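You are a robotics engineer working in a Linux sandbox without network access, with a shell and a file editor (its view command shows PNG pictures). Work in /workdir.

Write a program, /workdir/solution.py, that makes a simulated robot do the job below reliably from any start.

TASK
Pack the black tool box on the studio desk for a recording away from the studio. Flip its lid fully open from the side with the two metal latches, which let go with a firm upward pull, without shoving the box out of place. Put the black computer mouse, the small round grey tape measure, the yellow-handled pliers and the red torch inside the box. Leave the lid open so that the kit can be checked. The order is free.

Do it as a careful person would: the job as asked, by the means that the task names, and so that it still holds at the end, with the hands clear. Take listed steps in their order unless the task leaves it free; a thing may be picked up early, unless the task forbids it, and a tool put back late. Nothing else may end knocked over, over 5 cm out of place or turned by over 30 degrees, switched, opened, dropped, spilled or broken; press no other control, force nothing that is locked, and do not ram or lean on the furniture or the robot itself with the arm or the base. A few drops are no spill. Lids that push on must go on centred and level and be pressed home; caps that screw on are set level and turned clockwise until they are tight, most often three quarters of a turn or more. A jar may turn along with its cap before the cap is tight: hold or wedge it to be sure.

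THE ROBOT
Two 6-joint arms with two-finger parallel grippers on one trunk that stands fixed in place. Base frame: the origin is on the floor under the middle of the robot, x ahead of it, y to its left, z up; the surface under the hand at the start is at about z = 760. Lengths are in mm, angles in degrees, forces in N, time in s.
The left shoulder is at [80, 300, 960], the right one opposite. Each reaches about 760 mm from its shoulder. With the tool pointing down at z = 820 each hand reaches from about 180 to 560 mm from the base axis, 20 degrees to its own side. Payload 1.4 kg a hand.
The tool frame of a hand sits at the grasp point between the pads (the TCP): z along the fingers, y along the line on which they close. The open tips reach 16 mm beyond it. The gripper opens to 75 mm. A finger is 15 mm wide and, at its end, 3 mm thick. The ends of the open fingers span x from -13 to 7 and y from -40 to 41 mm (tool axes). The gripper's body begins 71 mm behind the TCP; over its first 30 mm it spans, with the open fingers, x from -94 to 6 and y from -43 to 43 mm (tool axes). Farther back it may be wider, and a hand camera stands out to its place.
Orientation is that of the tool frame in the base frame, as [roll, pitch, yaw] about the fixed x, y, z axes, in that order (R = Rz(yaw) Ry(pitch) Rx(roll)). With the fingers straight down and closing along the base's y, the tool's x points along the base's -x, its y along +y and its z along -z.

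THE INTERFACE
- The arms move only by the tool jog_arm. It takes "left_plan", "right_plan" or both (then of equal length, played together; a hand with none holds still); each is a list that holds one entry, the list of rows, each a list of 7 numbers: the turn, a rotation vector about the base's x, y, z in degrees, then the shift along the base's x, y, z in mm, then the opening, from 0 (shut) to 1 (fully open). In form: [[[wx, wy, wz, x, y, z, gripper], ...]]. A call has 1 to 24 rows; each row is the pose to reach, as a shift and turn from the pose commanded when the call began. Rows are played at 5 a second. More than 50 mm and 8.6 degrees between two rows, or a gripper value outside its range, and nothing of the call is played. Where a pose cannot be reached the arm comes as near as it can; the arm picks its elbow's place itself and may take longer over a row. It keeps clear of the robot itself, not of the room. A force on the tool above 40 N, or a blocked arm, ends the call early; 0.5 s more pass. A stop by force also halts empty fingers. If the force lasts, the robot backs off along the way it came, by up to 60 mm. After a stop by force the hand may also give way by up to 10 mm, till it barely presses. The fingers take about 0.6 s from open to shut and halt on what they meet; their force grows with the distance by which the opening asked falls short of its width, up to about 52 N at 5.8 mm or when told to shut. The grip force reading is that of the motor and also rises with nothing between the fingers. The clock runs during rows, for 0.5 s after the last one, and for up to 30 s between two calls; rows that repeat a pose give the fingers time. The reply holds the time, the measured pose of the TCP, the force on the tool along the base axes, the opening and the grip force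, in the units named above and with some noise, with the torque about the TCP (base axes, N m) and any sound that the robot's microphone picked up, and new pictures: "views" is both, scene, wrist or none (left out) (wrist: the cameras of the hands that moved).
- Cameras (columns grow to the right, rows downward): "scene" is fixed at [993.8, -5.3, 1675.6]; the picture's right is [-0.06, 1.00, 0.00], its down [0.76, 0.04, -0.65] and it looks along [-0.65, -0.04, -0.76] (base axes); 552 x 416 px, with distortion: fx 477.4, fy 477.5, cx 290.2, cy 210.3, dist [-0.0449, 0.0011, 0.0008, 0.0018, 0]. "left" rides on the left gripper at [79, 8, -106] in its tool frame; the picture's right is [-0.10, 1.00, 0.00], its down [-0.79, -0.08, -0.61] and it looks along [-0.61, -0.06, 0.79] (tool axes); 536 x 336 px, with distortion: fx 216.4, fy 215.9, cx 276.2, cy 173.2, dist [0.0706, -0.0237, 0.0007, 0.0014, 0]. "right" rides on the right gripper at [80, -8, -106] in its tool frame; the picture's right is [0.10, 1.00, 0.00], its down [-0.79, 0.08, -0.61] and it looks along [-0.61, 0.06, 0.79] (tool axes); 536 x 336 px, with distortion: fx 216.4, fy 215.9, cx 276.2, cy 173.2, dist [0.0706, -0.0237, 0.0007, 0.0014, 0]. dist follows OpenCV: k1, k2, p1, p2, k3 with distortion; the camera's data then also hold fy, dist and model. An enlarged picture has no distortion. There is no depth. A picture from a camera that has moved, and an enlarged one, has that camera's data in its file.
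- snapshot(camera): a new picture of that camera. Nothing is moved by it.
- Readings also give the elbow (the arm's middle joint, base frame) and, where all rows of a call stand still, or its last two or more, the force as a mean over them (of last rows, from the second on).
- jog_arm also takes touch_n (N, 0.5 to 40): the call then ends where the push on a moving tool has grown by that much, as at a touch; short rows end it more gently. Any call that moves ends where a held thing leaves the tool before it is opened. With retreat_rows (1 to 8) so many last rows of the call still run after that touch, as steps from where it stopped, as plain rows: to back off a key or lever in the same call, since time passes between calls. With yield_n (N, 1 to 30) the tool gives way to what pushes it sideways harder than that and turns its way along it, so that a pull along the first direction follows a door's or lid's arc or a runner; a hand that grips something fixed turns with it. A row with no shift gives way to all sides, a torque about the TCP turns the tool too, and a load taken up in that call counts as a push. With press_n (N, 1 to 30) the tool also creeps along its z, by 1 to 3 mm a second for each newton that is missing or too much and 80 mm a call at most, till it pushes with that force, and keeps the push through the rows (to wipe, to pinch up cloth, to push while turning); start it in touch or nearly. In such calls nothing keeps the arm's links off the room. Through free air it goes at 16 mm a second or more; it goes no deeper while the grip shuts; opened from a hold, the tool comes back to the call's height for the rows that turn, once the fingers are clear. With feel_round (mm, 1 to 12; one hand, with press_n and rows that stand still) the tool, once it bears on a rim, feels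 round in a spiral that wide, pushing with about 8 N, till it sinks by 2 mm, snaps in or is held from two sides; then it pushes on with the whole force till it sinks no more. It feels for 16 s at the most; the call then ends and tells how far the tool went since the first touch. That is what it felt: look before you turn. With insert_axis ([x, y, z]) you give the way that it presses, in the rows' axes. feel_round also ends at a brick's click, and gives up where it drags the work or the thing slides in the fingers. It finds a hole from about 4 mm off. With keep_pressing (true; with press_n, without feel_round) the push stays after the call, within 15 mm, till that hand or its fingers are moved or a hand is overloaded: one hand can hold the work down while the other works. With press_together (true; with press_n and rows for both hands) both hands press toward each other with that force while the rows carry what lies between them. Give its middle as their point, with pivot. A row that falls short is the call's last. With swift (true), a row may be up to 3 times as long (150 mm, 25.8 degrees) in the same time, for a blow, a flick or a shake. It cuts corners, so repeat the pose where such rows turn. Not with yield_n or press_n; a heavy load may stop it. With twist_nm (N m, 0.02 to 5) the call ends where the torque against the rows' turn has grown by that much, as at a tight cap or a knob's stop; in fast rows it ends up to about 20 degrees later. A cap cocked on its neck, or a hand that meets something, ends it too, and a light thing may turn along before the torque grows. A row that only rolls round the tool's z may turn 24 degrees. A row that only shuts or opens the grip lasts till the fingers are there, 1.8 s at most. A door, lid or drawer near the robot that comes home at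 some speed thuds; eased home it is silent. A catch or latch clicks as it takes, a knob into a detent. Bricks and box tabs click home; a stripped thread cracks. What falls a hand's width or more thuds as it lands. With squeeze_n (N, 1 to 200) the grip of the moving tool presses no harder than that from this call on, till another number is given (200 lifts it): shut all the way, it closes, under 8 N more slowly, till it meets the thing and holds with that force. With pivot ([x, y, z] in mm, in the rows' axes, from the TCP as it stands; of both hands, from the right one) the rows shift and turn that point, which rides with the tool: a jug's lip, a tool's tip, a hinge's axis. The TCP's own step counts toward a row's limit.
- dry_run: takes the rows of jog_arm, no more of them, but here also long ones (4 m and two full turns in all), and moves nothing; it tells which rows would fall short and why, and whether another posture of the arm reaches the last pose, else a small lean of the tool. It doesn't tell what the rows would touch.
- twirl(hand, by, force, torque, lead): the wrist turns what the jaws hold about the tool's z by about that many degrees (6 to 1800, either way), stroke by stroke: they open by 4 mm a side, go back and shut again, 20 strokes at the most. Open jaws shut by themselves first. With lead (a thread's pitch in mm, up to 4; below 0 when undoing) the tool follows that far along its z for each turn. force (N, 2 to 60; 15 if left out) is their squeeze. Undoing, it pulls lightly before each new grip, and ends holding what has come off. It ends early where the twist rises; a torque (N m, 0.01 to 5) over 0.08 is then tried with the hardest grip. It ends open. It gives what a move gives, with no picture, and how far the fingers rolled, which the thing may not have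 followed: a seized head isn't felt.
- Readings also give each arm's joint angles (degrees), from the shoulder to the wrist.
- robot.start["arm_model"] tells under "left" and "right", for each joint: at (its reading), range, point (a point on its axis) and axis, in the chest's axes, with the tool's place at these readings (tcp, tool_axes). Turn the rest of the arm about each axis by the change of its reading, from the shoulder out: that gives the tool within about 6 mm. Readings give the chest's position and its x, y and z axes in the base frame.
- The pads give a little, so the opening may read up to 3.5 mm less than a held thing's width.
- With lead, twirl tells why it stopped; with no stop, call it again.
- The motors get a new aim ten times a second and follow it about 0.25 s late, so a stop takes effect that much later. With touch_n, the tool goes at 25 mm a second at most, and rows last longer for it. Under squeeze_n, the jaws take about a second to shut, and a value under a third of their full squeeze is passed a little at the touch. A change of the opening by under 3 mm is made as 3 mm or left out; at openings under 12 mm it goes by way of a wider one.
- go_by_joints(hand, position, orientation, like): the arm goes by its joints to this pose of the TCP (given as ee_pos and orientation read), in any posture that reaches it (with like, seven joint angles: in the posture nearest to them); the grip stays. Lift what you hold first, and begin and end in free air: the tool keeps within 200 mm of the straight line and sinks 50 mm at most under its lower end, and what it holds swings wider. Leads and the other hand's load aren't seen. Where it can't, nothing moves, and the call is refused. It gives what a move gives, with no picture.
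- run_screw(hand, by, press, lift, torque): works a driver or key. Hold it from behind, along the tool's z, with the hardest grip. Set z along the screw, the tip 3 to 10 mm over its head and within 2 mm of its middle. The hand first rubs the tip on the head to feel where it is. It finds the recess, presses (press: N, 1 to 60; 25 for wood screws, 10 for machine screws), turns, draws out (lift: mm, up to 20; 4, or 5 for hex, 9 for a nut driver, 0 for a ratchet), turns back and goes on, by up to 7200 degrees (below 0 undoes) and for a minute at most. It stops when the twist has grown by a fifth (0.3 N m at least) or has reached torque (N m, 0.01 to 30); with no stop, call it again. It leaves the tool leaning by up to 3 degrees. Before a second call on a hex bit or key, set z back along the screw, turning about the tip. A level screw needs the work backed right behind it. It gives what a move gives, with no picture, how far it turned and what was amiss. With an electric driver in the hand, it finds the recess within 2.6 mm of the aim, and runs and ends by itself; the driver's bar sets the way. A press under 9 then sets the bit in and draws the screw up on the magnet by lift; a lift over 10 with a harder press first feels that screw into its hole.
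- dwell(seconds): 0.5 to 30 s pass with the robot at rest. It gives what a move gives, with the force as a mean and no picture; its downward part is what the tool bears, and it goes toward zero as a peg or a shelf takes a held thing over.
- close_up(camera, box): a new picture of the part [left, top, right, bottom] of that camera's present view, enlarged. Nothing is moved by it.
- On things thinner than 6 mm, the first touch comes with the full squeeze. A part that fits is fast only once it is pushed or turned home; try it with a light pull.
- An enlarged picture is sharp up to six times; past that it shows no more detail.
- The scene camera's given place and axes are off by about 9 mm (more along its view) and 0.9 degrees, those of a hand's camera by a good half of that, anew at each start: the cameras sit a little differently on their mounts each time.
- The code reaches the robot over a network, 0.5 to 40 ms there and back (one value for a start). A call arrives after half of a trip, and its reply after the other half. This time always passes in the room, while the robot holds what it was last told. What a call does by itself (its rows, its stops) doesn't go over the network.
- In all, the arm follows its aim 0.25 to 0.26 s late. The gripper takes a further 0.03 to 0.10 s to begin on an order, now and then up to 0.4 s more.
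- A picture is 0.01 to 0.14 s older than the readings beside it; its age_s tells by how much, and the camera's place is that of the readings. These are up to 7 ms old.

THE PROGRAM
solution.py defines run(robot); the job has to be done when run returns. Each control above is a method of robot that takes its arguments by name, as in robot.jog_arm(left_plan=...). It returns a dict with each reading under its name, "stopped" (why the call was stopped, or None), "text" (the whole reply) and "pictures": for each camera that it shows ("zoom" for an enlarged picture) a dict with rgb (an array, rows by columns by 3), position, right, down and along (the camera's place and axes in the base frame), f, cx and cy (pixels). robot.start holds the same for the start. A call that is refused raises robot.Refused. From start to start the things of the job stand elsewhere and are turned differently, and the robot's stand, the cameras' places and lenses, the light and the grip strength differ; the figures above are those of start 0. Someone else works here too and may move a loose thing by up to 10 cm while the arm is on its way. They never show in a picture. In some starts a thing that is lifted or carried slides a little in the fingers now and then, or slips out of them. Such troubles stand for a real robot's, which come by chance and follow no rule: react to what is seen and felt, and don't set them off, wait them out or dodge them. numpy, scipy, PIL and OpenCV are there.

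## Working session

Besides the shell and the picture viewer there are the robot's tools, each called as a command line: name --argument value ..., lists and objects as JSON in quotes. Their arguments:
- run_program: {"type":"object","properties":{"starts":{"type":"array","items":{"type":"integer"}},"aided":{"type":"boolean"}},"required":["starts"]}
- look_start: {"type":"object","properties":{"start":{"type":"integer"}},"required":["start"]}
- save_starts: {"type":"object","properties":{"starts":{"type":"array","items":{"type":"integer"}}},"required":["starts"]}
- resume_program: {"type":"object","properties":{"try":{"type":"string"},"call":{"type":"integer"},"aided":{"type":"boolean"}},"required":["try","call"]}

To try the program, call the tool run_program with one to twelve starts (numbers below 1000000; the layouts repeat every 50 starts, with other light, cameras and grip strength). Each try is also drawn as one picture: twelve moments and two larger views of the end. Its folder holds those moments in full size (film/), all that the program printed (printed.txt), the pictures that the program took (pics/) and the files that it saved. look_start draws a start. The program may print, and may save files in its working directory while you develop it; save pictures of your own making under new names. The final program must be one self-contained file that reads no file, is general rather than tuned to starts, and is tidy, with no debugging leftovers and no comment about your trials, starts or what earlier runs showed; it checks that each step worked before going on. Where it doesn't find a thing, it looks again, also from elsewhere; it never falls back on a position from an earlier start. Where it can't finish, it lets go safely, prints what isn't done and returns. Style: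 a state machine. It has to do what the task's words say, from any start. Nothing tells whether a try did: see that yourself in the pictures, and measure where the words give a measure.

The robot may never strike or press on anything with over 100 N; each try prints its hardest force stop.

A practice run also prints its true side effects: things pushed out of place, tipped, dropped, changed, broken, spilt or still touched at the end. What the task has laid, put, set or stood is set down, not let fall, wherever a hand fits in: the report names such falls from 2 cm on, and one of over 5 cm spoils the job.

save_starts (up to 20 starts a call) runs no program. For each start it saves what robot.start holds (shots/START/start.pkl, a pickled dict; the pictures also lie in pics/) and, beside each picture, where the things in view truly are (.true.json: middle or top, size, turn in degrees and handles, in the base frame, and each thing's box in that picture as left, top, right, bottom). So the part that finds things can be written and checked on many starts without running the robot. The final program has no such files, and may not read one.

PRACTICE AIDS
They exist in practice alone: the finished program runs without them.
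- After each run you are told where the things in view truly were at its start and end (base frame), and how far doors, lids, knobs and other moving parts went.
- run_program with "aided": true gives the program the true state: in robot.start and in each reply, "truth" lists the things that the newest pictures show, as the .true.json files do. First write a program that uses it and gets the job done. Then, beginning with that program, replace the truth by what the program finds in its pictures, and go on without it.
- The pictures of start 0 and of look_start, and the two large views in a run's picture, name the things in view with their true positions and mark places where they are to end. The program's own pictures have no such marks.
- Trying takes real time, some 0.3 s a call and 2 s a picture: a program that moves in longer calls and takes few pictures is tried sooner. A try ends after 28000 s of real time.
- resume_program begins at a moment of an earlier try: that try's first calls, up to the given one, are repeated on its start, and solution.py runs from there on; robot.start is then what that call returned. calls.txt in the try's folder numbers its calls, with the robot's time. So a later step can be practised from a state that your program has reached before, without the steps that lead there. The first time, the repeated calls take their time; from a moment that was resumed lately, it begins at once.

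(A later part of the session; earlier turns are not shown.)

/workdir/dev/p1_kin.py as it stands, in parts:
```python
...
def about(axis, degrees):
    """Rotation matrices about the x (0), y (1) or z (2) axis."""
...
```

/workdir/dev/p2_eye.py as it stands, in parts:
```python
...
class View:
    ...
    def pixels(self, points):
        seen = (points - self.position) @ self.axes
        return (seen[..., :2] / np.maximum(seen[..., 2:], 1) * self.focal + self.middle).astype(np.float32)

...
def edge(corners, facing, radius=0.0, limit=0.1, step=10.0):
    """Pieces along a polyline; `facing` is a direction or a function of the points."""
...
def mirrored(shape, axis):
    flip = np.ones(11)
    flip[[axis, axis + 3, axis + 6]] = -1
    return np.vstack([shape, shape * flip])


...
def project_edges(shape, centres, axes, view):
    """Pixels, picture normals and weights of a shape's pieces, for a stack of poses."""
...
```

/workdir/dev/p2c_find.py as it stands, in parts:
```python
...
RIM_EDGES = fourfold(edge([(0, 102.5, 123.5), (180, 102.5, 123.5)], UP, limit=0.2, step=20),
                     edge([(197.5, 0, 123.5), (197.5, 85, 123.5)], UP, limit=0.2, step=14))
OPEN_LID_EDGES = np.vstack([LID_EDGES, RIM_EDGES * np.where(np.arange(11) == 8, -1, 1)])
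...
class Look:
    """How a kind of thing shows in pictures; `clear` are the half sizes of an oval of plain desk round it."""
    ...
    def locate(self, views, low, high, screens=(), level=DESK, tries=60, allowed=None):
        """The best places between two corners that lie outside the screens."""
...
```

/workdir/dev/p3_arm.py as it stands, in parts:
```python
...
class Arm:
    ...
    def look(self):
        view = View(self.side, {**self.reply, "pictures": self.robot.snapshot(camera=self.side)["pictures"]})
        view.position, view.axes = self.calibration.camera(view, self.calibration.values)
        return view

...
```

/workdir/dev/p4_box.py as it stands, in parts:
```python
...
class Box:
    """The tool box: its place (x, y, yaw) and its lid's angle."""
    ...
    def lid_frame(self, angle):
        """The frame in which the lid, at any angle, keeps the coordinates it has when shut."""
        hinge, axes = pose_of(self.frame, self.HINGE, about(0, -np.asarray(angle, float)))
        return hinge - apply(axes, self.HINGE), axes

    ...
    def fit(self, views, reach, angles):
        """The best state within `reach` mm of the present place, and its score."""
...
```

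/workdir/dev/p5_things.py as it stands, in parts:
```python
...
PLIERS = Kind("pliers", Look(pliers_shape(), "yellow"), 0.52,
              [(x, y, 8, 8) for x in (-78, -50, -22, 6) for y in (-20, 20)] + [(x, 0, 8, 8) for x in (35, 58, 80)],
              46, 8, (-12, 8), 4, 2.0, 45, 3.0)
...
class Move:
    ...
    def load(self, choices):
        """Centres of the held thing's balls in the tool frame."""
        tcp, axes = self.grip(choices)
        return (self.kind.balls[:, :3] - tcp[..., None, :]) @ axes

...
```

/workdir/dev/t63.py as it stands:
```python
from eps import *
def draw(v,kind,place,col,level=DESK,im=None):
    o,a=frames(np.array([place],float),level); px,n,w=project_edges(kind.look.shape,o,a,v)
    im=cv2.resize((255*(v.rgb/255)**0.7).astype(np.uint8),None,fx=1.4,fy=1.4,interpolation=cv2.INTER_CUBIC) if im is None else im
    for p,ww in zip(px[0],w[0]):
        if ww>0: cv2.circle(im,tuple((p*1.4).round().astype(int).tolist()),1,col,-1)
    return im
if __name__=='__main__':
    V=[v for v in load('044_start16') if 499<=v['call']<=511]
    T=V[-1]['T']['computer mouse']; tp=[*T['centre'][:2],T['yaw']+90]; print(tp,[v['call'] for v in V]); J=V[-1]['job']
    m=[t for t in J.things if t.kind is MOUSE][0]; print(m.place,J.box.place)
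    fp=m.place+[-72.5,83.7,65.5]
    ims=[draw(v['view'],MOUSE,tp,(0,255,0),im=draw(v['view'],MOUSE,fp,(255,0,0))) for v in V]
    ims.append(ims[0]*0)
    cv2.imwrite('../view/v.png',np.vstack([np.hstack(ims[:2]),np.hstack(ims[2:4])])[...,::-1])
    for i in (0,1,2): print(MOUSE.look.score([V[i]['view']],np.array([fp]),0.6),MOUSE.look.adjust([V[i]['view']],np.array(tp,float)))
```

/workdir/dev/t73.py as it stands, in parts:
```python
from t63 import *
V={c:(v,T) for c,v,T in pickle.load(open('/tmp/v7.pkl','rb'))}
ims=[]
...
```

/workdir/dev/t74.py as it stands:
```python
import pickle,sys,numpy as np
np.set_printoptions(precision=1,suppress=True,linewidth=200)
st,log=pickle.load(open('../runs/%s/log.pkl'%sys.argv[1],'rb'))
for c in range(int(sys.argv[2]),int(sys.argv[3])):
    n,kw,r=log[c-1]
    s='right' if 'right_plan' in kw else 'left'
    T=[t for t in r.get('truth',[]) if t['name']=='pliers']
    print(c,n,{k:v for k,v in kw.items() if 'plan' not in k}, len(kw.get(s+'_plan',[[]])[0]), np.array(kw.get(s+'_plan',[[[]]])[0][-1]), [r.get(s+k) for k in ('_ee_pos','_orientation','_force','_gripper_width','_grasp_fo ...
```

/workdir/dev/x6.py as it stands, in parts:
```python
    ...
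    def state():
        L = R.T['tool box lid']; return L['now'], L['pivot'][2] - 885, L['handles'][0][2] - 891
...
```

```bash
cd /workdir/dev; export OMP_NUM_THREADS=1 OPENBLAS_NUM_THREADS=1; python3 t74.py 051_start10 512 522 | cut -c1-330; ls ../runs
```

```text
512 jog_arm {'squeeze_n': 28} 1 [-0.1  0.1  0.1 -1.2  5.2 -3.6  1. ] [[354.1, -322.0, 851.5], [-178.6, 17.0, 99.2], [-3.4, -1.8, 1.8], 75.0, 0.1] [{'name': 'pliers', 'centre': [342.0, -336.0, 768.0], 'size': [173.0, 40.0, 16.0], 'yaw': -80.0, 'tilt': 1, 'foot_top_z': [758.0, 777.0], 'handles': [[342.0, -295.0, 767.0]]}]
513 snapshot {'camera': 'right'} 0 [] [None, None, None, None, None] [{'name': 'pliers', 'centre': [342.0, -336.0, 768.0], 'size': [173.0, 40.0, 16.0], 'yaw': -80.0, 'tilt': 1, 'foot_top_z': [758.0, 777.0], 'handles': [[342.0, -295.0, 767.0]]}]
514 snapshot {'camera': 'scene'} 0 [] [None, None, None, None, None] [{'name': 'pliers', 'centre': [342.0, -336.0, 768.0], 'size': [173.0, 40.0, 16.0], 'yaw': -80.0, 'tilt': 1, 'foot_top_z': [758.0, 777.0], 'handles': [[342.0, -295.0, 767.0]]}]
515 jog_arm {'squeeze_n': 28} 5 [ -0.1   0.3   0.4  -3.8 -12.1 -41.1   1. ] [[349.8, -332.1, 809.7], [-178.5, 17.2, 99.6], [0.6, 1.6, 2.3], 72.0, 0.0] [{'name': 'pliers', 'centre': [345.0, -394.0, 768.0], 'size': [173.0, 40.0, 16.0], 'yaw': -26.0, 'tilt': 1, 'foot_top_z': [758.0, 777.0], 'handles': [[311.0, -369.0, 767.0]]}]
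516 jog_arm {'squeeze_n': 28} 1 [ 0.8  0.  -0.1  2.8  1.5  1.5  1. ] [[349.3, -331.1, 807.8], [-177.6, 16.8, 99.9], [0.4, 0.8, -0.4], 72.0, 0.0] [{'name': 'pliers', 'centre': [345.0, -394.0, 768.0], 'size': [173.0, 40.0, 16.0], 'yaw': -26.0, 'tilt': 1, 'foot_top_z': [758.0, 777.0], 'handles': [[311.0, -369.0, 767.0]]}]
517 jog_arm {'squeeze_n': 28} 1 [-0.  -1.7 -0.2  5.6 -1.   5.2  1. ] [[351.8, -331.6, 809.3], [-178.3, 16.8, 99.5], [-0.1, 0.5, -2.5], 72.0, 0.0] [{'name': 'pliers', 'centre': [345.0, -394.0, 768.0], 'size': [173.0, 40.0, 16.0], 'yaw': -26.0, 'tilt': 1, 'foot_top_z': [758.0, 777.0], 'handles': [[311.0, -369.0, 767.0]]}]
518 jog_arm {'squeeze_n': 28} 6 [  0.1   1.5  -0.   -7.5  -6.5 -35.3   1. ] [[352.0, -337.4, 780.9], [-178.5, 16.7, 99.5], [0.1, 0.7, 1.7], 72.0, 0.1] [{'name': 'pliers', 'centre': [345.0, -394.0, 768.0], 'size': [173.0, 40.0, 16.0], 'yaw': -26.0, 'tilt': 1, 'foot_top_z': [758.0, 777.0], 'handles': [[311.0, -369.0, 767.0]]}]
519 jog_arm {'squeeze_n': 28} 2 [ 0.   0.6 -0.  -3.2  0.2 -3.3  1. ] [[350.8, -337.6, 779.3], [-178.5, 16.7, 99.5], [-0.7, 0.8, 3.6], 71.8, 0.0] [{'name': 'pliers', 'centre': [345.0, -394.0, 768.0], 'size': [173.0, 40.0, 16.0], 'yaw': -26.0, 'tilt': 1, 'foot_top_z': [758.0, 777.0], 'handles': [[311.0, -369.0, 767.0]]}]
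520 jog_arm {'squeeze_n': 45} 7 [ 0. -0.  0.  0.  0.  0.  0.] [[351.8, -337.8, 777.8], [-178.6, 16.6, 99.4], [-0.4, -0.7, 2.1], 13.1, 44.6] [{'name': 'pliers', 'centre': [315.0, -388.0, 768.0], 'size': [173.0, 40.0, 16.0], 'yaw': -53.0, 'tilt': 1, 'foot_top_z': [758.0, 777.0], 'handles': [[297.0, -351.0, 767.0]]}]
521 jog_arm {'squeeze_n': 45} 3 [ 0.2 -0.6  0.3  3.3 -2.9  2.7  0.3] [[348.9, -339.4, 778.2], [-177.9, 16.2, 99.7], [-0.6, 1.8, 2.6], 26.0, 0.0] [{'name': 'pliers', 'centre': [315.0, -388.0, 768.0], 'size': [173.0, 40.0, 16.0], 'yaw': -53.0, 'tilt': 1, 'foot_top_z': [758.0, 777.0], 'handles': [[297.0, -351.0, 767.0]]}]
005_start21
006_start40
007_start40
008_start40
009_start47
010_start40
011_start40
012_start40
013_start40
014_start40
015_start1
015_start10
015_start22
015_start3
016_start22
017_start2
017_start7
018_start15
018_start16
019_start15
020_start15
021_start15
022_start15
023_start15
024_start15
024_start19
024_start23
024_start32
024_start33
024_start34
024_start38
024_start65
025_start15
026_start15
027_start16
028_start16
029_start16
030_start16
031_start16
032_start16
032_start19
033_start16
034_start19
035_start19
036_start16
037_start16
038_start34
038_start7
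039_start7
040_start7
041_start7
042_start16
043_start16
044_start16
045_start16
046_start16
047_start7
048_start7
049_start34
050_start4
050_start7
051_start10
051_start7
```

```bash
cd /workdir/dev; export OMP_NUM_THREADS=1 OPENBLAS_NUM_THREADS=1; cat > t75.py <<'E'
from t63 import *
import time
V={c:(v,T) for c,v,T in pickle.load(open('/tmp/v7.pkl','rb'))}
def shape(P,al):
    h=np.vstack([edge([(-80, 20.5, 8), (-35, 20.7, 8), (12, 15.4, 8)], (0, s, 0), 7.9, 0, step=16) for s in (-1, 1)]+[edge([(-83.6, 16.5, 8), (-83.6, 24.5, 8)], (-1, 0, 0), 2, 0, step=4),edge([(16.4, 10.4, 8), (16.4, 19.4, 8)], (1, 0, 0), 2, 0, step=4)])
    R=about(2,-al/2); h=h.copy(); h[:,:3]=(h[:,:3]-(P,0,0))@R.T+(P,0,0); h[:,3:6]=h[:,3:6]@R.T; h[:,6:9]=h[:,6:9]@R.T
    return mirrored(h,1)
for c in (366,371,390,392):
    v,T=V[c]; T=T['pliers']; p=np.array([*T['centre'][:2],T['yaw']])
    out=[]
    for P in (38,44,50,56,62):
        for al in (22,25,28,31,34):
            L=Look(shape(P,al),'yellow')
            pl,s=L.locate([v],p[:2]-30,p[:2]+30,tries=2)[0]
            out.append((round(float(s),2),P,al,pl-p))
    print(c,*sorted(out,key=lambda o:-o[0])[:5],sep='\n  ')
t=time.time(); PLIERS.look.locate([V[366][0],V[371][0],V[390][0]],p[:2]-150,p[:2]+150,tries=20); print(time.time()-t)
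E
python3 t75.py
```

```text
366
  (0.16, 38, 22, array([-29.1,  26.5, 166.1]))
  (0.16, 38, 34, array([-48.5,  -7.9, 131.3]))
  (0.16, 56, 31, array([-24.4,  15.7, 163.9]))
  (0.15, 38, 25, array([-20.2,   9.5, 166.4]))
  (0.15, 50, 22, array([-20.9,  10.7, 168.1]))
371
  (0.65, 44, 25, array([  0.3, -19.1, 345.8]))
  (0.55, 38, 25, array([ -7. , -21.8, 344.8]))
  (0.52, 50, 22, array([ -0.7, -19.5, 346. ]))
  (0.47, 44, 22, array([-10.6, -23.6, 344.7]))
  (0.32, 62, 25, array([-22.8, -22. , 346. ]))
390
  (0.64, 50, 25, array([ -1.4, -16.3, 347.6]))
  (0.63, 38, 28, array([ -1.5, -15.8, 347.2]))
  (0.63, 44, 28, array([ -0.8, -15.9, 347.2]))
  (0.62, 44, 25, array([ -2.4, -16.1, 347. ]))
  (0.61, 38, 31, array([  0.3, -14.8, 346.8]))
392
  (0.26, 62, 22, array([-28.4, -16.8, 336.5]))
  (0.25, 56, 22, array([-28.8, -16.3, 334.5]))
  (0.23, 44, 25, array([-28.6, -15.4, 333.8]))
  (0.22, 50, 22, array([-20.4, -31. , 332.7]))
  (0.22, 50, 34, array([-13.8, -10.8, 338.7]))
0.17400860786437988
```

```bash
cd /workdir/dev; cat p4_box.py
```

```text
# ----------------------------------------------------------------- the box

class Box:
    """The tool box: its place (x, y, yaw) and its lid's angle."""

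    HINGE = np.array([0.0, 106.0, 124.0])
    BAR_HEIGHT, LID_TOP, FLOOR, WIDE_OPEN = 191.0, 177.0, 4.0, 105.0
    INSIDE = np.array([190.0, 94.0])

    def __init__(self, place, angle=0.0):
        self.place, self.angle = np.array(place, float), angle

    @property
    def frame(self):
        return np.append(self.place[:2], DESK), about(2, self.place[2])

    @property
    def is_open(self):
        return self.angle > 98

    def contains(self, places):
        return (abs((places[..., :2] - self.place[:2]) @ self.frame[1][:2, :2]) < self.INSIDE).all(-1)

    def lid_frame(self, angle):
        """The frame in which the lid, at any angle, keeps the coordinates it has when shut."""
        hinge, axes = pose_of(self.frame, self.HINGE, about(0, -np.asarray(angle, float)))
        return hinge - apply(axes, self.HINGE), axes

    @staticmethod
    def block(frame, centre, half, radius=0.0):
        return Solid(pose_of(frame, centre)[0], np.subtract(half, radius), frame[1], radius)

    def body(self):
        return [self.block(self.frame, (0, 0, 62), (199, 105, 62), 2)]

    def walls(self):
        return [self.block(self.frame, centre, half) for s in (-1, 1)
                for centre, half in (((0, 100 * s, 62), (199, 5, 62)), ((195 * s, 0, 62), (4, 105, 62)))]

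    def lid(self, angle):
        return [self.block(self.lid_frame(angle), (0, 0, 150), (199, 105, 27), 10)]

    def bar(self, angle):
        return [self.block(self.lid_frame(angle), (0, 0, 187), (88, 12, 11), 6)]

    def skirt(self, angle):
        return [self.block(self.lid_frame(angle), (0, -102, 150), (199, 3, 27))]

    def lid_load(self, angle):
        """The force at the bar that carries the lid."""
        return 6.0 * np.cos(np.radians(angle + 16)) * self.lid_frame(angle / 2 + 10)[1][:, 2]

    def solids(self):
        return (self.walls() if self.angle > 45 else self.body()) + self.lid(self.angle) + self.bar(self.angle)

    def agreement(self, views, states, sigma):
        """How well the views bear out states (x, y, yaw, lid angle) of the box."""
        body = frames(states)
        hinge, axes = pose_of(body, self.HINGE, about(0, -states[:, 3]))
        lid = hinge - apply(axes, self.HINGE), axes
        shapes = (RIM_EDGES, OPEN_LID_EDGES) if states[0, 3] > 45 else (BODY_EDGES, LID_EDGES)
        parts = [agreement(shape, "grey", sigma, views, *frame, margin=300) for shape, frame in zip(shapes, (body, lid))]
        return (np.mean(parts, 0) + np.min(parts, 0)) / 2

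    def fit(self, views, reach, angles):
        """The best state within `reach` mm of the present place, and its score."""
        spread = np.array([reach, reach, reach / 4])
        bounds = np.append(self.place - spread, angles[0]), np.append(self.place + spread, angles[1])
        states = RANDOM.uniform(*bounds, (reach ** 2, 4))
        states = states[peaks(states * (1, 1, 3, 1), self.agreement(views, states, 3.5), 25, 12)]
        for sigma in (2.5, 1.2):
            states = polish(lambda x: self.agreement(views, x, sigma), states, np.multiply(sigma, (4, 4, 1.2, 2)), 5, 30, *bounds)[0]
        return climb(lambda x: self.agreement(views, x, 0.6), states, (2.4, 2.4, 0.6, 1.2), 5, 6, 80, *bounds)


def room_and_gap(side, q, hand, solids, enough=25.0):
    """How comfortable postures are, in mm: the lesser of their joint room and their clearance."""
    value = np.minimum(3 * joint_room(q), enough)
    reached = value > 0
    if reached.any():
        value[reached] = np.minimum(value[reached], clearance(side, q[reached], hand, solids))
    return np.where(reached, value, value - 60)


def wrist_levers(side, q, way):
    """The torque in N m on each wrist joint from one newton on the fingertips."""
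    tcp, axes, _ = forward(side, np.nan_to_num(q)[..., None, :] + 0.01 * np.eye(7, 6, -1)[[0, 4, 5, 6]])
    tips = (tcp + 16 * axes[..., 2]) @ way
    return np.degrees(tips[..., 1:] - tips[..., :1]) / 10


class Lift:
    """A way for one hand to hold the carry bar and raise the lid to an angle, with a load in N on the wrist."""

    LOW, HIGH = (-1, -45, -45, -48, -25), (1, 50, 45, 48, 25)

    def __init__(self, box, side, angle, solids, lean=0.0, load=0.0):
        self.box, self.side, self.angle, self.solids, self.lean, self.load = box, side, angle, solids, lean, load
        self.choice, self.value = search(self.score, self.LOW, self.HIGH, 1500, 5)

    def poses(self, angle, back=0.0, choices=None):
        flip, tilt, first_lean, last_lean, along = (self.choice if choices is None else choices).T
        lean = first_lean + (last_lean - first_lean) * np.asarray(angle) / self.angle
        axes = about(0, lean) @ tool_axes(180 * (flip > 0), tilt)
        point = np.multiply.outer(along, (1, 0, 0)) + self.box.BAR_HEIGHT * UP
        back = back + straddle(point, axes, 24, self.box.LID_TOP + 1)
        return pose_of(self.box.lid_frame(angle), point - axes[..., 2] * back[..., None], axes)

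    def posture(self, angle, back=0.0, choices=None):
        return inverse(self.side, *self.poses(angle, back, choices))

    def score(self, choices):
        hand, values = hand_balls(45)[12:], []
        steps = [(angle, 0) for angle in np.linspace(0, self.angle, int(self.angle / 20) + 2)] + [(0, 30), (self.angle, 30)]
        for angle, back in steps:
            solids = self.solids + self.box.body() + self.box.lid(angle)
            values.append(room_and_gap(self.side, self.posture(angle, back, choices), hand, solids, 18) + (back > 0) * 6)
        _, tilt, first_lean, last_lean, along = (choices - (0, 0, self.lean, self.lean, 0)).T
        strain = (tilt / 25) ** 2 + (first_lean / 18) ** 2 + (last_lean / 22) ** 2 + (along / 15) ** 2
        torque = self.load * abs(wrist_levers(self.side, self.posture(0, 0, choices), UP)).max(-1)
        strain += 15 * np.maximum(torque - 1.1, 0) ** 2
        return np.min(values, 0) - strain - ((choices[:, 2] - choices[:, 3]) / 30) ** 2


class Push:
    """A way for the shut fingers of the other hand to get under the raised lid and push it over."""

    LOW, HIGH = (-60, -140, -60, -60, -35, -20, -180), (60, 140, 60, 60, 20, 40, 180)
    LAST = 88.0

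    def __init__(self, box, side, wedge, solids, holder):
        self.box, self.side, self.wedge, self.solids, self.holder = box, side, wedge, solids, holder
        self.first = wedge / 2
        self.choice, self.value = search(self.score, self.LOW, self.HIGH, 4000, 7)

    def poses(self, angle, back=0.0, choices=None):
        choices = self.choice if choices is None else choices
        share = ((np.asarray(angle) - self.first) / (self.LAST - self.first))[..., None]
        along, heading, rise = np.moveaxis(choices[..., 0:6:2] * (1 - share) + choices[..., 1:6:2] * share, -1, 0)
        depth = np.interp(angle, (30, 75), (0, 46)) + 0 * along
        tip = pose_of(self.box.lid_frame(angle), np.stack([along, 0 * along - 68 + depth / 5, 124 + depth], -1))[0]
        axes = tool_axes(self.box.place[2] + 90 + heading, 90 + rise) @ about(2, choices[..., 6])
        return tip - axes[..., 2] * (16 + back), axes

    def posture(self, angle, back=0.0, choices=None):
        return inverse(self.side, *self.poses(angle, back, choices))

    def score(self, choices):
        hand, box, values = hand_balls(0), self.box, []
        fixed = self.solids + box.body()
        for back in (0, 35, 70):
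            solids = fixed + self.holder + box.lid(self.wedge) + (box.lid(0) if back == 70 else [])
            values.append(room_and_gap(self.side, self.posture(self.first, back, choices), hand, solids))
        values.append(room_and_gap(self.side, self.posture(self.wedge, 0, choices), hand, fixed + self.holder))
        for angle in np.linspace(self.wedge, self.LAST, 6):
            q = self.posture(angle, 0, choices)
            values.append(room_and_gap(self.side, q, hand[18:], fixed + box.lid(angle)) + 8)
            if angle > 55:
                values.append(room_and_gap(self.side, q, hand[:18], box.skirt(angle)) + 8)
        return np.min(values, 0) - 0.04 * abs(choices[:, 2:4]).sum(1) - 0.01 * abs(choices[:, :2]).sum(1)


class Blow:
    """A brisk stroke of the shut fingers that jerks the latches open while the other hand has the carry bar.

    The box is lighter than the latches' hold, so a steady pull alone mostly lifts it whole.
    Each level holds the rows of the hand on the bar and those of the striking one, from mild to hard,
    as shifts in mm toward the hinge and upward.
    """

    def __init__(self, box, side, solids):
        self.box, self.side, self.solids = box, side, solids
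        self.choice, self.value = search(self.score, self.LOW, self.HIGH, 5000, 8)

    def posture(self, shift, choices=None, height=None):
        """The posture with the fingertips shifted from the touch, when the box hangs by `height`."""
        origin, axes = self.box.frame
        frame = origin + (self.HANG if height is None else height) * UP, axes
        q = inverse(self.side, *pose_of(frame, *self.touch(self.choice if choices is None else choices)))
        return swung(self.side, q, axes[:, 1:] @ shift)

    def score(self, choices):
        hand, way = hand_balls(0), [self.posture(shift, choices) for shift in ((0, 0), self.START, *self.PASSES)]
        values = [room_and_gap(self.side, q, hand[18:], self.box.solids(), 15) for q in way[:2]]
        values += [room_and_gap(self.side, q, hand, self.solids, 15) for q in way]
        rate = np.nan_to_num(np.linalg.norm(way[1] - way[0], axis=-1)) / np.linalg.norm(self.START)
        levers = wrist_levers(self.side, way[0], self.box.frame[1][:, 1:] @ unit(self.START))
        give = 1000 * (levers ** 2 / Arm.STIFFNESS[3:]).sum(-1)
        return np.min(values, 0) - self.strain(choices) - 5 * give - 10 * np.maximum(rate - 0.3, 0)


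class Flick(Blow):
    """Upward, under the lip between the two latches, with the box hanging just over the desk."""

    LOW, HIGH = (-20, -75, -15, -180), (20, 75, 30, 180)
    HANG, LEAN, TUG, START, CLEAR = 36.0, 0.0, (15, 90), (-2, -52), (-42, -20)
    PASSES = (18, 95), (-42, 75), CLEAR
    LEVELS = tuple((tugs, [(18, 93), (-42, 75)]) for tugs in ([(0, -20), (0, -36)], [(-25, -75), (0, -20)], [(-48, -135), (0, 0)])) + (
        ([(48, 12), (-25, -115), (0, 0)], [(20, -66), (55, 75), (-30, 95)]),)
    TIP = np.array([(x + t * widen, s * (3 + 6 * t), 16 - 30 * t)
                    for x, widen in ((-8, -18), (-1, -8), (6, 2)) for s in (-1, 1) for t in np.linspace(0, 1.2, 37)])

    def hook(self, choices):
        """Tool axes, the spot of the fingertips that meets the lip, and how steeply they slope off it there."""
        axes = tool_axes(90 + choices[..., 1], 90 - choices[..., 2]) @ about(2, choices[..., 3])
        x, y, z = np.moveaxis(self.TIP @ np.swapaxes(axes, -1, -2), -1, 0)
        depth = y.max(-1, keepdims=True) - y
        low, top, high = ((z - 8 * np.maximum(depth - d, 0)).max(-1) for d in (2.5, 4.5, 5.5))
        return axes, np.stack([x[..., ::37].mean(-1), y.max(-1), top], -1), np.degrees(np.arctan2(high - low, 3))

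    def touch(self, choices):
        axes, spot, _ = self.hook(choices)
        return np.multiply.outer(choices[..., 0], (1, 0, 0)) + (0, -103, 126) - spot, axes

    def strain(self, choices):
        return (choices[:, 0] / 8) ** 2 + 0.4 * np.maximum(self.hook(choices)[2] - 15, 0)


class Knock(Blow):
    """Level, on the wall under the hinge: for latches that face away, out of the arms' reach."""

    LOW, HIGH = (-120, -60, -10, -180), (120, 60, 60, 180)
    HANG, LEAN, TUG, START, CLEAR = 0.0, -8.0, (90, 80), (75, 0), (75, 0)
    PASSES = ((-50, 0),)
    LEVELS = (([(48, 62), (-25, 0)], [(-72, 4), (70, 0)]),
              ([(40, -65), (105, 65), (-28, 0)], [(88, 0), (-58, 12), (30, 0)]))

    def touch(self, choices):
        axes = tool_axes(choices[..., 1] - 90, 90 - choices[..., 2]) @ about(2, choices[..., 3])
        return np.multiply.outer(choices[..., 0], (1, 0, 0)) + (0, 104, 118) - 16 * axes[..., 2], axes

    def strain(self, choices):
        return 6 + (choices[:, 0] / 30) ** 2 + (choices[:, 1] / 25) ** 2 + ((choices[:, 2] - 10) / 15) ** 2
```

```bash
cd /workdir/dev; cat p1_kin.py
```

```text
import copy
import functools
import itertools
import re

import cv2
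import numpy as np
from scipy.spatial.transform import Rotation

DESK = 760.0
OPEN = 75.0
UP = np.array([0.0, 0.0, 1.0])
SIDES = {"left": 1.0, "right": -1.0}
RANDOM = np.random.default_rng(1)


# ---------------------------------------------------------------- geometry

def unit(v):
    v = np.asarray(v, float)
    return v / np.maximum(np.linalg.norm(v, axis=-1, keepdims=True), 1e-9)


def turn(axis, degrees):
    """Rotation matrix (or a stack of them) about an axis."""
    vectors = np.multiply.outer(np.asarray(degrees, float), unit(axis))
    return Rotation.from_rotvec(vectors.reshape(-1, 3), degrees=True).as_matrix().reshape(vectors.shape[:-1] + (3, 3))


def rotvec(matrix):
    return Rotation.from_matrix(matrix).as_rotvec(degrees=True)


def rotmat(vector):
    return Rotation.from_rotvec(vector, degrees=True).as_matrix()


def wrap(degrees, period=360.0):
    return (degrees + period / 2) % period - period / 2


def about(axis, degrees):
    """Rotation matrices about the x (0), y (1) or z (2) axis."""
    angle = np.radians(np.asarray(degrees, float))
    i, j = (axis + 1) % 3, (axis + 2) % 3
    matrix = np.zeros(angle.shape + (3, 3))
    matrix[..., axis, axis] = 1
    matrix[..., i, i] = matrix[..., j, j] = np.cos(angle)
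    matrix[..., j, i], matrix[..., i, j] = np.sin(angle), -np.sin(angle)
    return matrix


def apply(matrix, vector):
    return (matrix @ np.asarray(vector, float)[..., None])[..., 0]


def tool_axes(yaw, tilt=0.0, lean=0.0):
    """Fingers down with the camera behind them, seen along `yaw`; `tilt` swings
    the fingers forward about the closing line, `lean` swings them sideways."""
    return about(2, yaw) @ about(0, lean) @ about(1, 180.0 - np.asarray(tilt))


def grid(*axes):
    return np.stack(np.meshgrid(*axes, indexing="ij"), -1).reshape(-1, len(axes)).astype(float)


def pose_of(frame, point, axes=np.eye(3)):
    """A point and axes given in a frame (origin, axes), in the base frame."""
    return frame[0] + apply(frame[1], point), frame[1] @ axes


def relative(frame):
    """The base frame as seen from a frame."""
    return -frame[0] @ frame[1], frame[1].T


def climb(score, points, spread, rounds=6, keep=8, children=200, low=-np.inf, high=np.inf):
    """Best point and score of a random search that narrows round the best of `points`."""
    values = score(points)
    for i in range(rounds):
        best = np.argsort(-values)[:keep]
        noise = RANDOM.normal(size=(children, points.shape[1]))
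        noise *= (RANDOM.uniform(size=noise.shape) < 0.7) * np.multiply(spread, 0.15 ** (i / rounds))
        new = np.clip(points[RANDOM.choice(best, children)] + noise, low, high)
        points, values = np.vstack([points[best], new]), np.append(values[best], score(new))
    return points[values.argmax()], values.max()


def polish(score, points, spread, rounds=4, children=30, low=-np.inf, high=np.inf):
    """Let each of several points climb to its own nearest peak; returns them and their scores."""
    for i in range(rounds):
        noise = RANDOM.normal(size=(len(points), children, points.shape[1])) * np.multiply(spread, 0.15 ** (i / rounds))
        noise *= (RANDOM.uniform(size=noise.shape) < 0.7) * (np.arange(children) > 0)[:, None]
        trials = np.clip(points[:, None] + noise, low, high)
        values = score(trials.reshape(-1, points.shape[1])).reshape(len(points), children)
        points = trials[np.arange(len(points)), values.argmax(1)]
    return points, values.max(1)


def peaks(points, values, apart, count):
    """Indices of the best points that lie apart from each other."""
    found, left = [], np.argsort(-values)
    while len(left) and len(found) < count:
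        found.append(left[0])
        left = left[np.linalg.norm(points[left] - points[left[0]], axis=1) > apart]
    return found


def search(score, low, high, count=2000, rounds=6):
    """Best point and score between two corners."""
    low, high = np.array(low, float), np.array(high, float)
    points = RANDOM.uniform(low, high, (count, len(low)))
    return climb(score, points, 0.12 * (high - low), rounds, max(count // 200, 8), max(count // 6, 200), low, high)


# -------------------------------------------------------------- kinematics
# Joints: base yaw, shoulder, elbow, wrist pitch, wrist yaw, roll (degrees).

Q_LOW = np.array([-120.0, -88.0, 2.0, -88.0, -88.0, -118.0])
Q_HIGH = np.array([120.0, 118.0, 175.0, 88.0, 88.0, 118.0])
SHOULDER, UPPER_ARM, FOREARM, WRIST, HAND, CRANK = 20.0, 264.0, 252.2, 74.0, 166.3, 44.0
FOREARM_BEND = np.arctan2(60.0, 245.0)


def arm_base(side):
    return np.array([60.0, 300.0 * SIDES[side], 960.0])


def forward(side, q):
    """TCP, tool axes and the points (shoulder, elbow, forearm root, wrist, wrist centre, wrist motor)."""
    yaw, shoulder, elbow, pitch, swing, roll = np.moveaxis(np.radians(q), -1, 0)[..., None]
    out = np.concatenate([np.cos(yaw), np.sin(yaw), 0 * yaw], -1)
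    across = np.cross(UP, out)

    def along(angle):
        return np.sin(angle) * out + np.cos(angle) * UP

    slope = shoulder + elbow + pitch
    p_shoulder = arm_base(side) + SHOULDER * out
    p_elbow = p_shoulder + UPPER_ARM * along(shoulder)
    p_wrist = p_elbow + FOREARM * along(shoulder + elbow - FOREARM_BEND)
    p_centre = p_wrist + WRIST * along(slope)
    z = np.cos(swing) * along(slope) + np.sin(swing) * across
    x0 = along(slope + np.pi / 2)
    x = np.cos(roll) * x0 + np.sin(roll) * np.cross(z, x0)
    p_root = p_elbow + 60 * along(shoulder + elbow - np.pi / 2)
    points = np.stack([p_shoulder, p_elbow, p_root, p_wrist, p_centre, p_centre - 84 * x0], -2)
    return p_centre + HAND * z + CRANK * x, np.stack([x, np.cross(z, x), z], -1), points


def inverse(side, p, axes, nearest=False):
    """Joint angles for a tool pose (or a stack of them); out of reach they are NaN, or the nearest."""
    x, z = axes[..., 0], axes[..., 2]
    w = p - HAND * z - CRANK * x - arm_base(side)
    x, z = np.broadcast_to(x, w.shape), np.broadcast_to(z, w.shape)
    yaw = np.arctan2(w[..., 1], w[..., 0])
    out = np.stack([np.cos(yaw), np.sin(yaw), 0 * yaw], -1)
    swing = np.arcsin(np.clip((z * np.cross(UP, out)).sum(-1), -1, 1))
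    slope = np.arctan2((z * out).sum(-1), z[..., 2]) % (2 * np.pi)
    r = (w * out).sum(-1) - WRIST * np.sin(slope) - SHOULDER
    h = w[..., 2] - WRIST * np.cos(slope)
    cosine = (r * r + h * h - UPPER_ARM ** 2 - FOREARM ** 2) / (2 * UPPER_ARM * FOREARM)
    bend = np.arccos(np.clip(cosine, -1, 1) if nearest else np.where(abs(cosine) <= 1, cosine, np.nan))
    shoulder = np.arctan2(r, h) - np.arctan2(FOREARM * np.sin(bend), UPPER_ARM + FOREARM * np.cos(bend))
    elbow = bend + FOREARM_BEND
    x0 = np.cos(slope)[..., None] * out - np.sin(slope)[..., None] * UP
    roll = np.arctan2((x * np.cross(z, x0)).sum(-1), (x * x0).sum(-1))
    return np.degrees(np.stack([yaw, shoulder, elbow, slope - shoulder - elbow, swing, roll], -1))


def swung(side, q, shift):
    """The posture in which the three big joints alone have moved the fingertips by `shift`."""
    def tips(q):
        tcp, axes, _ = forward(side, q)
        return tcp + 16 * axes[..., 2]

    target, nudges = tips(q) + shift, np.eye(3, 6)
    for _ in range(3):
        levers = (tips(q[..., None, :] + 0.01 * nudges) - tips(q)[..., None, :]) / 0.01
        damped = levers @ np.swapaxes(levers, -1, -2) + 0.1 * np.eye(3)
        q = q + apply(np.linalg.inv(np.nan_to_num(damped, nan=0.0) + 1e-9 * np.eye(3)) @ levers, target - tips(q)) @ nudges
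    return q


def joint_room(q):
    """Degrees left to the nearest joint limit or to the stretched elbow."""
    room = np.minimum(q - Q_LOW, Q_HIGH - q).min(-1)
    return np.nan_to_num(np.minimum(room, (q[..., 2] - 25.0) / 2), nan=-99.0)


# -------------------------------------------------------------- collisions

class Solid:
    """A box with rounded edges; with zero half sizes also a capsule or a ball."""

    def __init__(self, centre, half=(0, 0, 0), axes=np.eye(3), radius=0.0):
        self.centre, self.half = np.asarray(centre, float), np.asarray(half, float)
        self.axes, self.radius = axes, radius

    def distance(self, points):
        d = abs((points - self.centre) @ self.axes) - self.half
        outside = np.maximum(d, 0)
        return np.sqrt((outside * outside).sum(-1)) + np.minimum(d.max(-1), 0) - self.radius

    def hides(self, eye, points):
        start, ray = (eye - self.centre) @ self.axes, (points - eye) @ self.axes + 1e-9
        a, b = (-self.half - self.radius - start) / ray, (self.half + self.radius - start) / ray
        return np.maximum(np.minimum(a, b).max(-1), 0) < np.minimum(np.maximum(a, b).min(-1), 1)


class Balls:
    """Several balls as one obstacle."""

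    def __init__(self, centres, radii):
        self.centres, self.radii = centres, radii

    def distance(self, points):
        squares = (points * points).sum(-1)[..., None] - 2 * points @ self.centres.T + (self.centres ** 2).sum(-1)
        return (np.sqrt(np.maximum(squares, 0)) - self.radii).min(-1)


DESK_TOP = Solid([700, 0, DESK - 100], [1500, 1500, 100])
CHEST = Solid([50, 0, 835], [128, 445, 40])
MAST = Solid([0, 0, 1300], [0, 0, 450], radius=40)


def hand_balls(opening):
    """Balls (x, y, z, radius) in the tool frame that cover fingers, body and camera."""
    finger = [(2, 12, 4), (-6, 12, 4), (1, -2, 5), (-16, -2, 5), (-1, -20, 7), (-30, -20, 7),
              (-3, -42, 10), (-27, -42, 10), (-51, -42, 10), (-6, -68, 13), (-44, -68, 13), (-82, -68, 13)]
    balls = [(x, s * (opening / 2 + r - 2), z, r) for x, z, r in finger for s in (-1, 1)]
    balls += [(x, y, -86, 18) for x in (-12, -76) for y in (-27, 0, 27)]
    balls += [(-44, 0, -120, 33), (2, 0, -126, 9), (26, 0, -123, 9), (52, 0, -120, 9), (84, 0, -113, 22)]
    return np.array(balls, float)


ARM_MIX = np.array([(1 - t, t, 0, 0, 0, 0) for t in (0.4, 0.6, 0.8, 1.0)]
                   + [(0, 0, 1 - t, t, 0, 0) for t in np.linspace(0, 1, 8)]
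                   + [(0, 0, 0, 0.5, 0.5, 0), (0, 0, 0, 0, 1, 0), (0, 0, 0, 0, 0.45, 0.55), (0, 0, 0, 0, 0, 1)])
ARM_RADII = np.array([40] * 4 + [36] * 7 + [42, 36, 35, 39, 39], float)


def arm_balls(side, q, hand):
    """Centres (..., n, 3) and radii (n) of balls over the whole arm; `hand` are those in the tool frame."""
    tcp, axes, points = forward(side, q)
    centres = [tcp[..., None, :] + hand[:, :3] @ np.swapaxes(axes, -1, -2), ARM_MIX @ points]
    return np.concatenate(centres, -2), np.concatenate([hand[:, 3], ARM_RADII])


def gap(centres, radii, solids):
    return np.min([(solid.distance(centres) - radii).min(-1) for solid in solids], 0)


def clearance(side, q, hand, solids):
    """Smallest gap in mm between the arm and the solids, for each posture."""
    return np.where(np.isnan(q).any(-1), -99.0, gap(*arm_balls(side, np.nan_to_num(q), hand), solids))


def straddle(point, axes, opening, floor):
    """How far back along the fingers the TCP must stay from a point for their tips to clear a floor."""
    tips = hand_balls(opening)[:8]
    lowest = (axes[..., 2, :] @ tips[:, :3].T - tips[:, 3]).min(-1)
    return np.maximum(floor - lowest - point[..., 2], 0) / np.maximum(-axes[..., 2, 2], 0.1)


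Q_WEIGHT = np.array([1.0, 1.0, 0.8, 0.6, 0.5, 0.3])


def joint_line(a, b, step=2.0):
    count = int(np.linalg.norm((b - a) * Q_WEIGHT) / step) + 1
    return a + (b - a) * np.linspace(0, 1, count + 1)[:, None]


def find_path(start, goal, is_free, rounds=1200):
    """Corners of a free path in joint space (two random trees, then short cuts), or None."""
    def passable(a, b):
        return is_free(joint_line(a, b)).all()

    if passable(start, goal):
        return [start, goal]
    trees = [([start], [None]), ([goal], [None])]

    def grow(tree, target):
        nodes, parents = tree
        near = int(np.argmin(np.linalg.norm((np.array(nodes) - target) * Q_WEIGHT, axis=1)))
        line = joint_line(nodes[near], target)
        free = np.append(is_free(line), False)
        reach = int(np.argmin(free)) - 1
        if reach > 0:
            nodes.append(line[reach] if reach == len(line) - 1 else line[(reach + 1) * 2 // 3])
            parents.append(near)
        return reach > 0, reach == len(line) - 1

    def branch(tree):
        nodes, parents = tree
        index, out = len(nodes) - 1, []
        while index is not None:
            out.append(nodes[index])
            index = parents[index]
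        return out

    for i in range(rounds):
        middle = start + (goal - start) * RANDOM.uniform()
        spread = np.array([15, 25, 25, 30, 20, 20]) * (0.5 + min(i / 150, 1.5))
        target = np.clip(middle + RANDOM.normal(size=6) * spread, Q_LOW + 5, Q_HIGH - 5)
        first, second = trees[i % 2], trees[1 - i % 2]
        if grow(first, target)[0] and grow(second, first[0][-1])[1]:
            break
    else:
        return None
    path = branch(trees[0])[::-1] + branch(trees[1])[1:]
    for _ in range(40):
        i, j = sorted(RANDOM.choice(len(path) - 1, 2))
        a = path[i] + (path[i + 1] - path[i]) * RANDOM.uniform()
        b = path[j] + (path[j + 1] - path[j]) * RANDOM.uniform()
        if i < j and passable(a, b):
            path = path[:i + 1] + [a, b] + path[j + 1:]
    return path
```

```bash
cd /workdir/dev; export OMP_NUM_THREADS=1 OPENBLAS_NUM_THREADS=1; cat > t76.py <<'E'
from t63 import *
out=[]
for run in ('050_start4','051_start10','051_start7'):
    V=load(run); pickle.dump([(v['call'],v['state'],v['view'],v['T'],v['job'].box.place,v['job'].box.angle,v['T0']) for v in V],open('/tmp/v_%s.pkl'%run,'wb'))
    for v in V:
        T=v['T']['tape measure']; c=np.array(T['centre']); w=v['view']; p=w.pixels(c); d=np.linalg.norm(c-w.position)
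        if 40<p[0]<496 and 40<p[1]<296 and w.mask[int(p[1]),int(p[0])] and d<330 and v['state'] in('pick','check','find'):
            r=int(216*55/d); im=cv2.getRectSubPix((255*(w.rgb/255)**0.6).astype(np.uint8),(2*r,2*r),tuple(map(float,p)))
            out.append(cv2.resize(im,(250,250),interpolation=cv2.INTER_CUBIC)); print(run,v['call'],round(d),T)
out=out[:20]; out+=[out[0]*0]*(-len(out)%5)
cv2.imwrite('../view/v.png',np.vstack([np.hstack(out[i:i+5]) for i in range(0,len(out),5)])[...,::-1])
E
python3 t76.py | cut -c1-200
```

```text
050_start4 266 216 {'name': 'tape measure', 'centre': [261.0, 66.0, 793.0], 'size': [72.0, 32.0, 67.0], 'yaw': -42.0, 'tilt': 1, 'foot_top_z': [760.0, 827.0]}
050_start4 292 282 {'name': 'tape measure', 'centre': [396.0, 138.0, 797.0], 'size': [72.0, 32.0, 67.0], 'yaw': 159.0, 'tilt': 1, 'foot_top_z': [764.0, 831.0]}
050_start4 294 272 {'name': 'tape measure', 'centre': [396.0, 138.0, 797.0], 'size': [72.0, 32.0, 67.0], 'yaw': 159.0, 'tilt': 1, 'foot_top_z': [764.0, 831.0]}
050_start4 298 285 {'name': 'tape measure', 'centre': [396.0, 138.0, 797.0], 'size': [72.0, 32.0, 67.0], 'yaw': 159.0, 'tilt': 1, 'foot_top_z': [764.0, 831.0]}
051_start10 276 212 {'name': 'tape measure', 'centre': [379.0, 162.0, 793.0], 'size': [72.0, 32.0, 67.0], 'yaw': 20.0, 'tilt': 1, 'foot_top_z': [760.0, 827.0]}
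051_start10 319 285 {'name': 'tape measure', 'centre': [381.0, 161.0, 793.0], 'size': [72.0, 32.0, 67.0], 'yaw': 17.0, 'tilt': 1, 'foot_top_z': [760.0, 827.0]}
051_start10 321 270 {'name': 'tape measure', 'centre': [381.0, 161.0, 793.0], 'size': [72.0, 32.0, 67.0], 'yaw': 17.0, 'tilt': 1, 'foot_top_z': [760.0, 827.0]}
051_start10 469 176 {'name': 'tape measure', 'centre': [381.0, 161.0, 793.0], 'size': [72.0, 32.0, 67.0], 'yaw': 17.0, 'tilt': 1, 'foot_top_z': [760.0, 827.0]}
051_start10 498 277 {'name': 'tape measure', 'centre': [611.0, 216.0, 797.0], 'size': [72.0, 32.0, 67.0], 'yaw': -69.0, 'tilt': 1, 'foot_top_z': [764.0, 831.0]}
051_start10 500 274 {'name': 'tape measure', 'centre': [611.0, 216.0, 797.0], 'size': [72.0, 32.0, 67.0], 'yaw': -69.0, 'tilt': 1, 'foot_top_z': [764.0, 831.0]}
051_start10 503 296 {'name': 'tape measure', 'centre': [611.0, 216.0, 797.0], 'size': [72.0, 32.0, 67.0], 'yaw': -69.0, 'tilt': 1, 'foot_top_z': [764.0, 831.0]}
051_start10 506 269 {'name': 'tape measure', 'centre': [611.0, 216.0, 797.0], 'size': [72.0, 32.0, 67.0], 'yaw': -69.0, 'tilt': 1, 'foot_top_z': [764.0, 831.0]}
051_start10 585 253 {'name': 'tape measure', 'centre': [611.0, 216.0, 797.0], 'size': [72.0, 32.0, 67.0], 'yaw': -69.0, 'tilt': 1, 'foot_top_z': [764.0, 831.0]}
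051_start10 588 261 {'name': 'tape measure', 'centre': [611.0, 216.0, 797.0], 'size': [72.0, 32.0, 67.0], 'yaw': -69.0, 'tilt': 1, 'foot_top_z': [764.0, 831.0]}
051_start10 609 292 {'name': 'tape measure', 'centre': [611.0, 216.0, 797.0], 'size': [72.0, 32.0, 67.0], 'yaw': -69.0, 'tilt': 1, 'foot_top_z': [764.0, 831.0]}
051_start7 226 209 {'name': 'tape measure', 'centre': [341.0, 234.0, 793.0], 'size': [72.0, 32.0, 67.0], 'yaw': -109.0, 'tilt': 1, 'foot_top_z': [760.0, 827.0]}
051_start7 255 279 {'name': 'tape measure', 'centre': [560.0, -107.0, 797.0], 'size': [72.0, 32.0, 67.0], 'yaw': -91.0, 'tilt': 1, 'foot_top_z': [764.0, 831.0]}
051_start7 257 268 {'name': 'tape measure', 'centre': [560.0, -107.0, 797.0], 'size': [72.0, 32.0, 67.0], 'yaw': -91.0, 'tilt': 1, 'foot_top_z': [764.0, 831.0]}
051_start7 377 307 {'name': 'tape measure', 'centre': [560.0, -107.0, 797.0], 'size': [72.0, 32.0, 67.0], 'yaw': -91.0, 'tilt': 1, 'foot_top_z': [764.0, 831.0]}
051_start7 422 267 {'name': 'tape measure', 'centre': [560.0, -107.0, 797.0], 'size': [72.0, 32.0, 67.0], 'yaw': -91.0, 'tilt': 1, 'foot_top_z': [764.0, 831.0]}
051_start7 427 259 {'name': 'tape measure', 'centre': [560.0, -107.0, 797.0], 'size': [72.0, 32.0, 67.0], 'yaw': -91.0, 'tilt': 1, 'foot_top_z': [764.0, 831.0]}
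051_start7 516 304 {'name': 'tape measure', 'centre': [560.0, -107.0, 797.0], 'size': [72.0, 32.0, 67.0], 'yaw': -91.0, 'tilt': 1, 'foot_top_z': [764.0, 831.0]}
051_start7 556 318 {'name': 'tape measure', 'centre': [560.0, -107.0, 797.0], 'size': [72.0, 32.0, 67.0], 'yaw': -91.0, 'tilt': 1, 'foot_top_z': [764.0, 831.0]}
051_start7 559 266 {'name': 'tape measure', 'centre': [560.0, -107.0, 797.0], 'size': [72.0, 32.0, 67.0], 'yaw': -91.0, 'tilt': 1, 'foot_top_z': [764.0, 831.0]}
```

View /workdir/view/v.png

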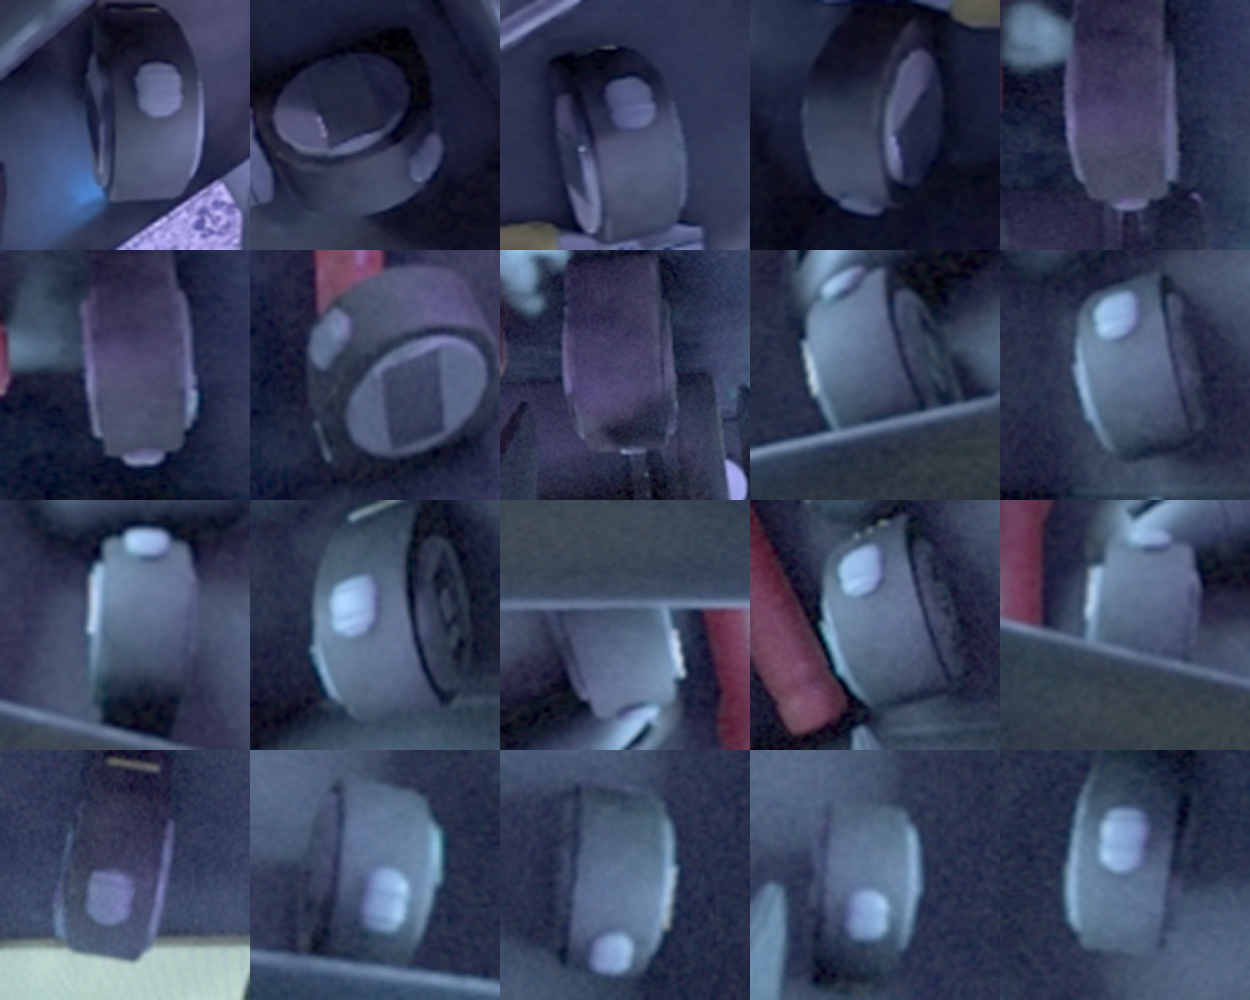

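```bash
cd /workdir/dev; export OMP_NUM_THREADS=1 OPENBLAS_NUM_THREADS=1; cat > t77.py <<'E'
from t63 import *
V=[v for v in pickle.load(open('/tmp/v_051_start10.pkl','rb')) if 289<v[0]<317]
print([(v[0],v[2].side) for v in V],V[0][4],V[0][3]['tool box'],V[0][3]['tool box lid'])
def drawbox(v,state,col,im=None):
    im=cv2.resize((255*(v.rgb/255)**0.6).astype(np.uint8),None,fx=1.4,fy=1.4,interpolation=cv2.INTER_CUBIC) if im is None else im
    b=Box(state[:3],state[3])
    for sh,fr in ((RIM_EDGES,b.frame),(OPEN_LID_EDGES,b.lid_frame(b.angle))):
        px,n,w=project_edges(sh,fr[0][None],fr[1][None],v)
        for p,ww in zip(px[0],w[0]):
            if ww>0: cv2.circle(im,tuple((p*1.4).round().astype(int).tolist()),1,col,-1)
    return im
p=V[0][4]; T=V[0][3]['tool box']
tr=np.array([*T['centre'][:2],p[2],105]); print(tr)
ims=[drawbox(v[2],tr,(0,255,0),drawbox(v[2],tr+[38,8,1,0],(255,0,0))) for v in V[:4]]
cv2.imwrite('../view/v.png',np.vstack([np.hstack(ims[:2]),np.hstack(ims[2:4])])[...,::-1])
b=Box(tr[:3],105)
for vs in ([V[0][2]],[V[1][2]],[V[2][2]],[V[3][2]],[v[2] for v in V[:2]],[v[2] for v in V[:4]]):
    s,sc=b.fit(vs,15,(100,108)); s2,sc2=b.fit(vs,90,(80,108)); print(s-tr,round(sc,2),s2-tr,round(sc2,2))
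E
python3 t77.py
```

```text
[(305, 'left'), (307, 'right'), (310, 'left'), (312, 'right')] [643.7  89.5 460.1] {'name': 'tool box', 'centre': [648.0, 90.0, 822.0], 'size': [400.0, 208.0, 123.0], 'yaw': 101.0, 'tilt': 0, 'foot_top_z': [760.0, 883.0]} {'name': 'tool box lid', 'centre': [477.0, 57.0, 977.0], 'handles': [[484.0, 58.0, 1089.0]], 'moves': 'turns', 'axis': [0.19, -0.98, 0.0], 'pivot': [544.0, 70.0, 885.0], 'now': 105.0, 'shut_open': [0.0, 105.0]}
[648.   90.  460.1 105. ]
[-6.5  6.2  2.3 -0.5] 0.2 [ 12.4  15.1  -5.6 -23.7] 0.19
[-15.   -2.5   1.7   0.3] 0.16 [-21.6  -3.5   2.1  -1.9] 0.19
[-7.5 -0.3 -1.3 -5. ] 0.11 [-10.3   3.3   3.8 -22. ] 0.17
[-9.7 -4.3  1.  -3.4] 0.19 [23.1  0.8  6.9 -0.1] 0.22
[-8.8  0.2  0.4 -1.8] 0.24 [-20.8   0.1   1.1  -4.1] 0.27
[-9.2  0.6  1.4 -0.8] 0.26 [45.1  8.   0.1  0.2] 0.33
```

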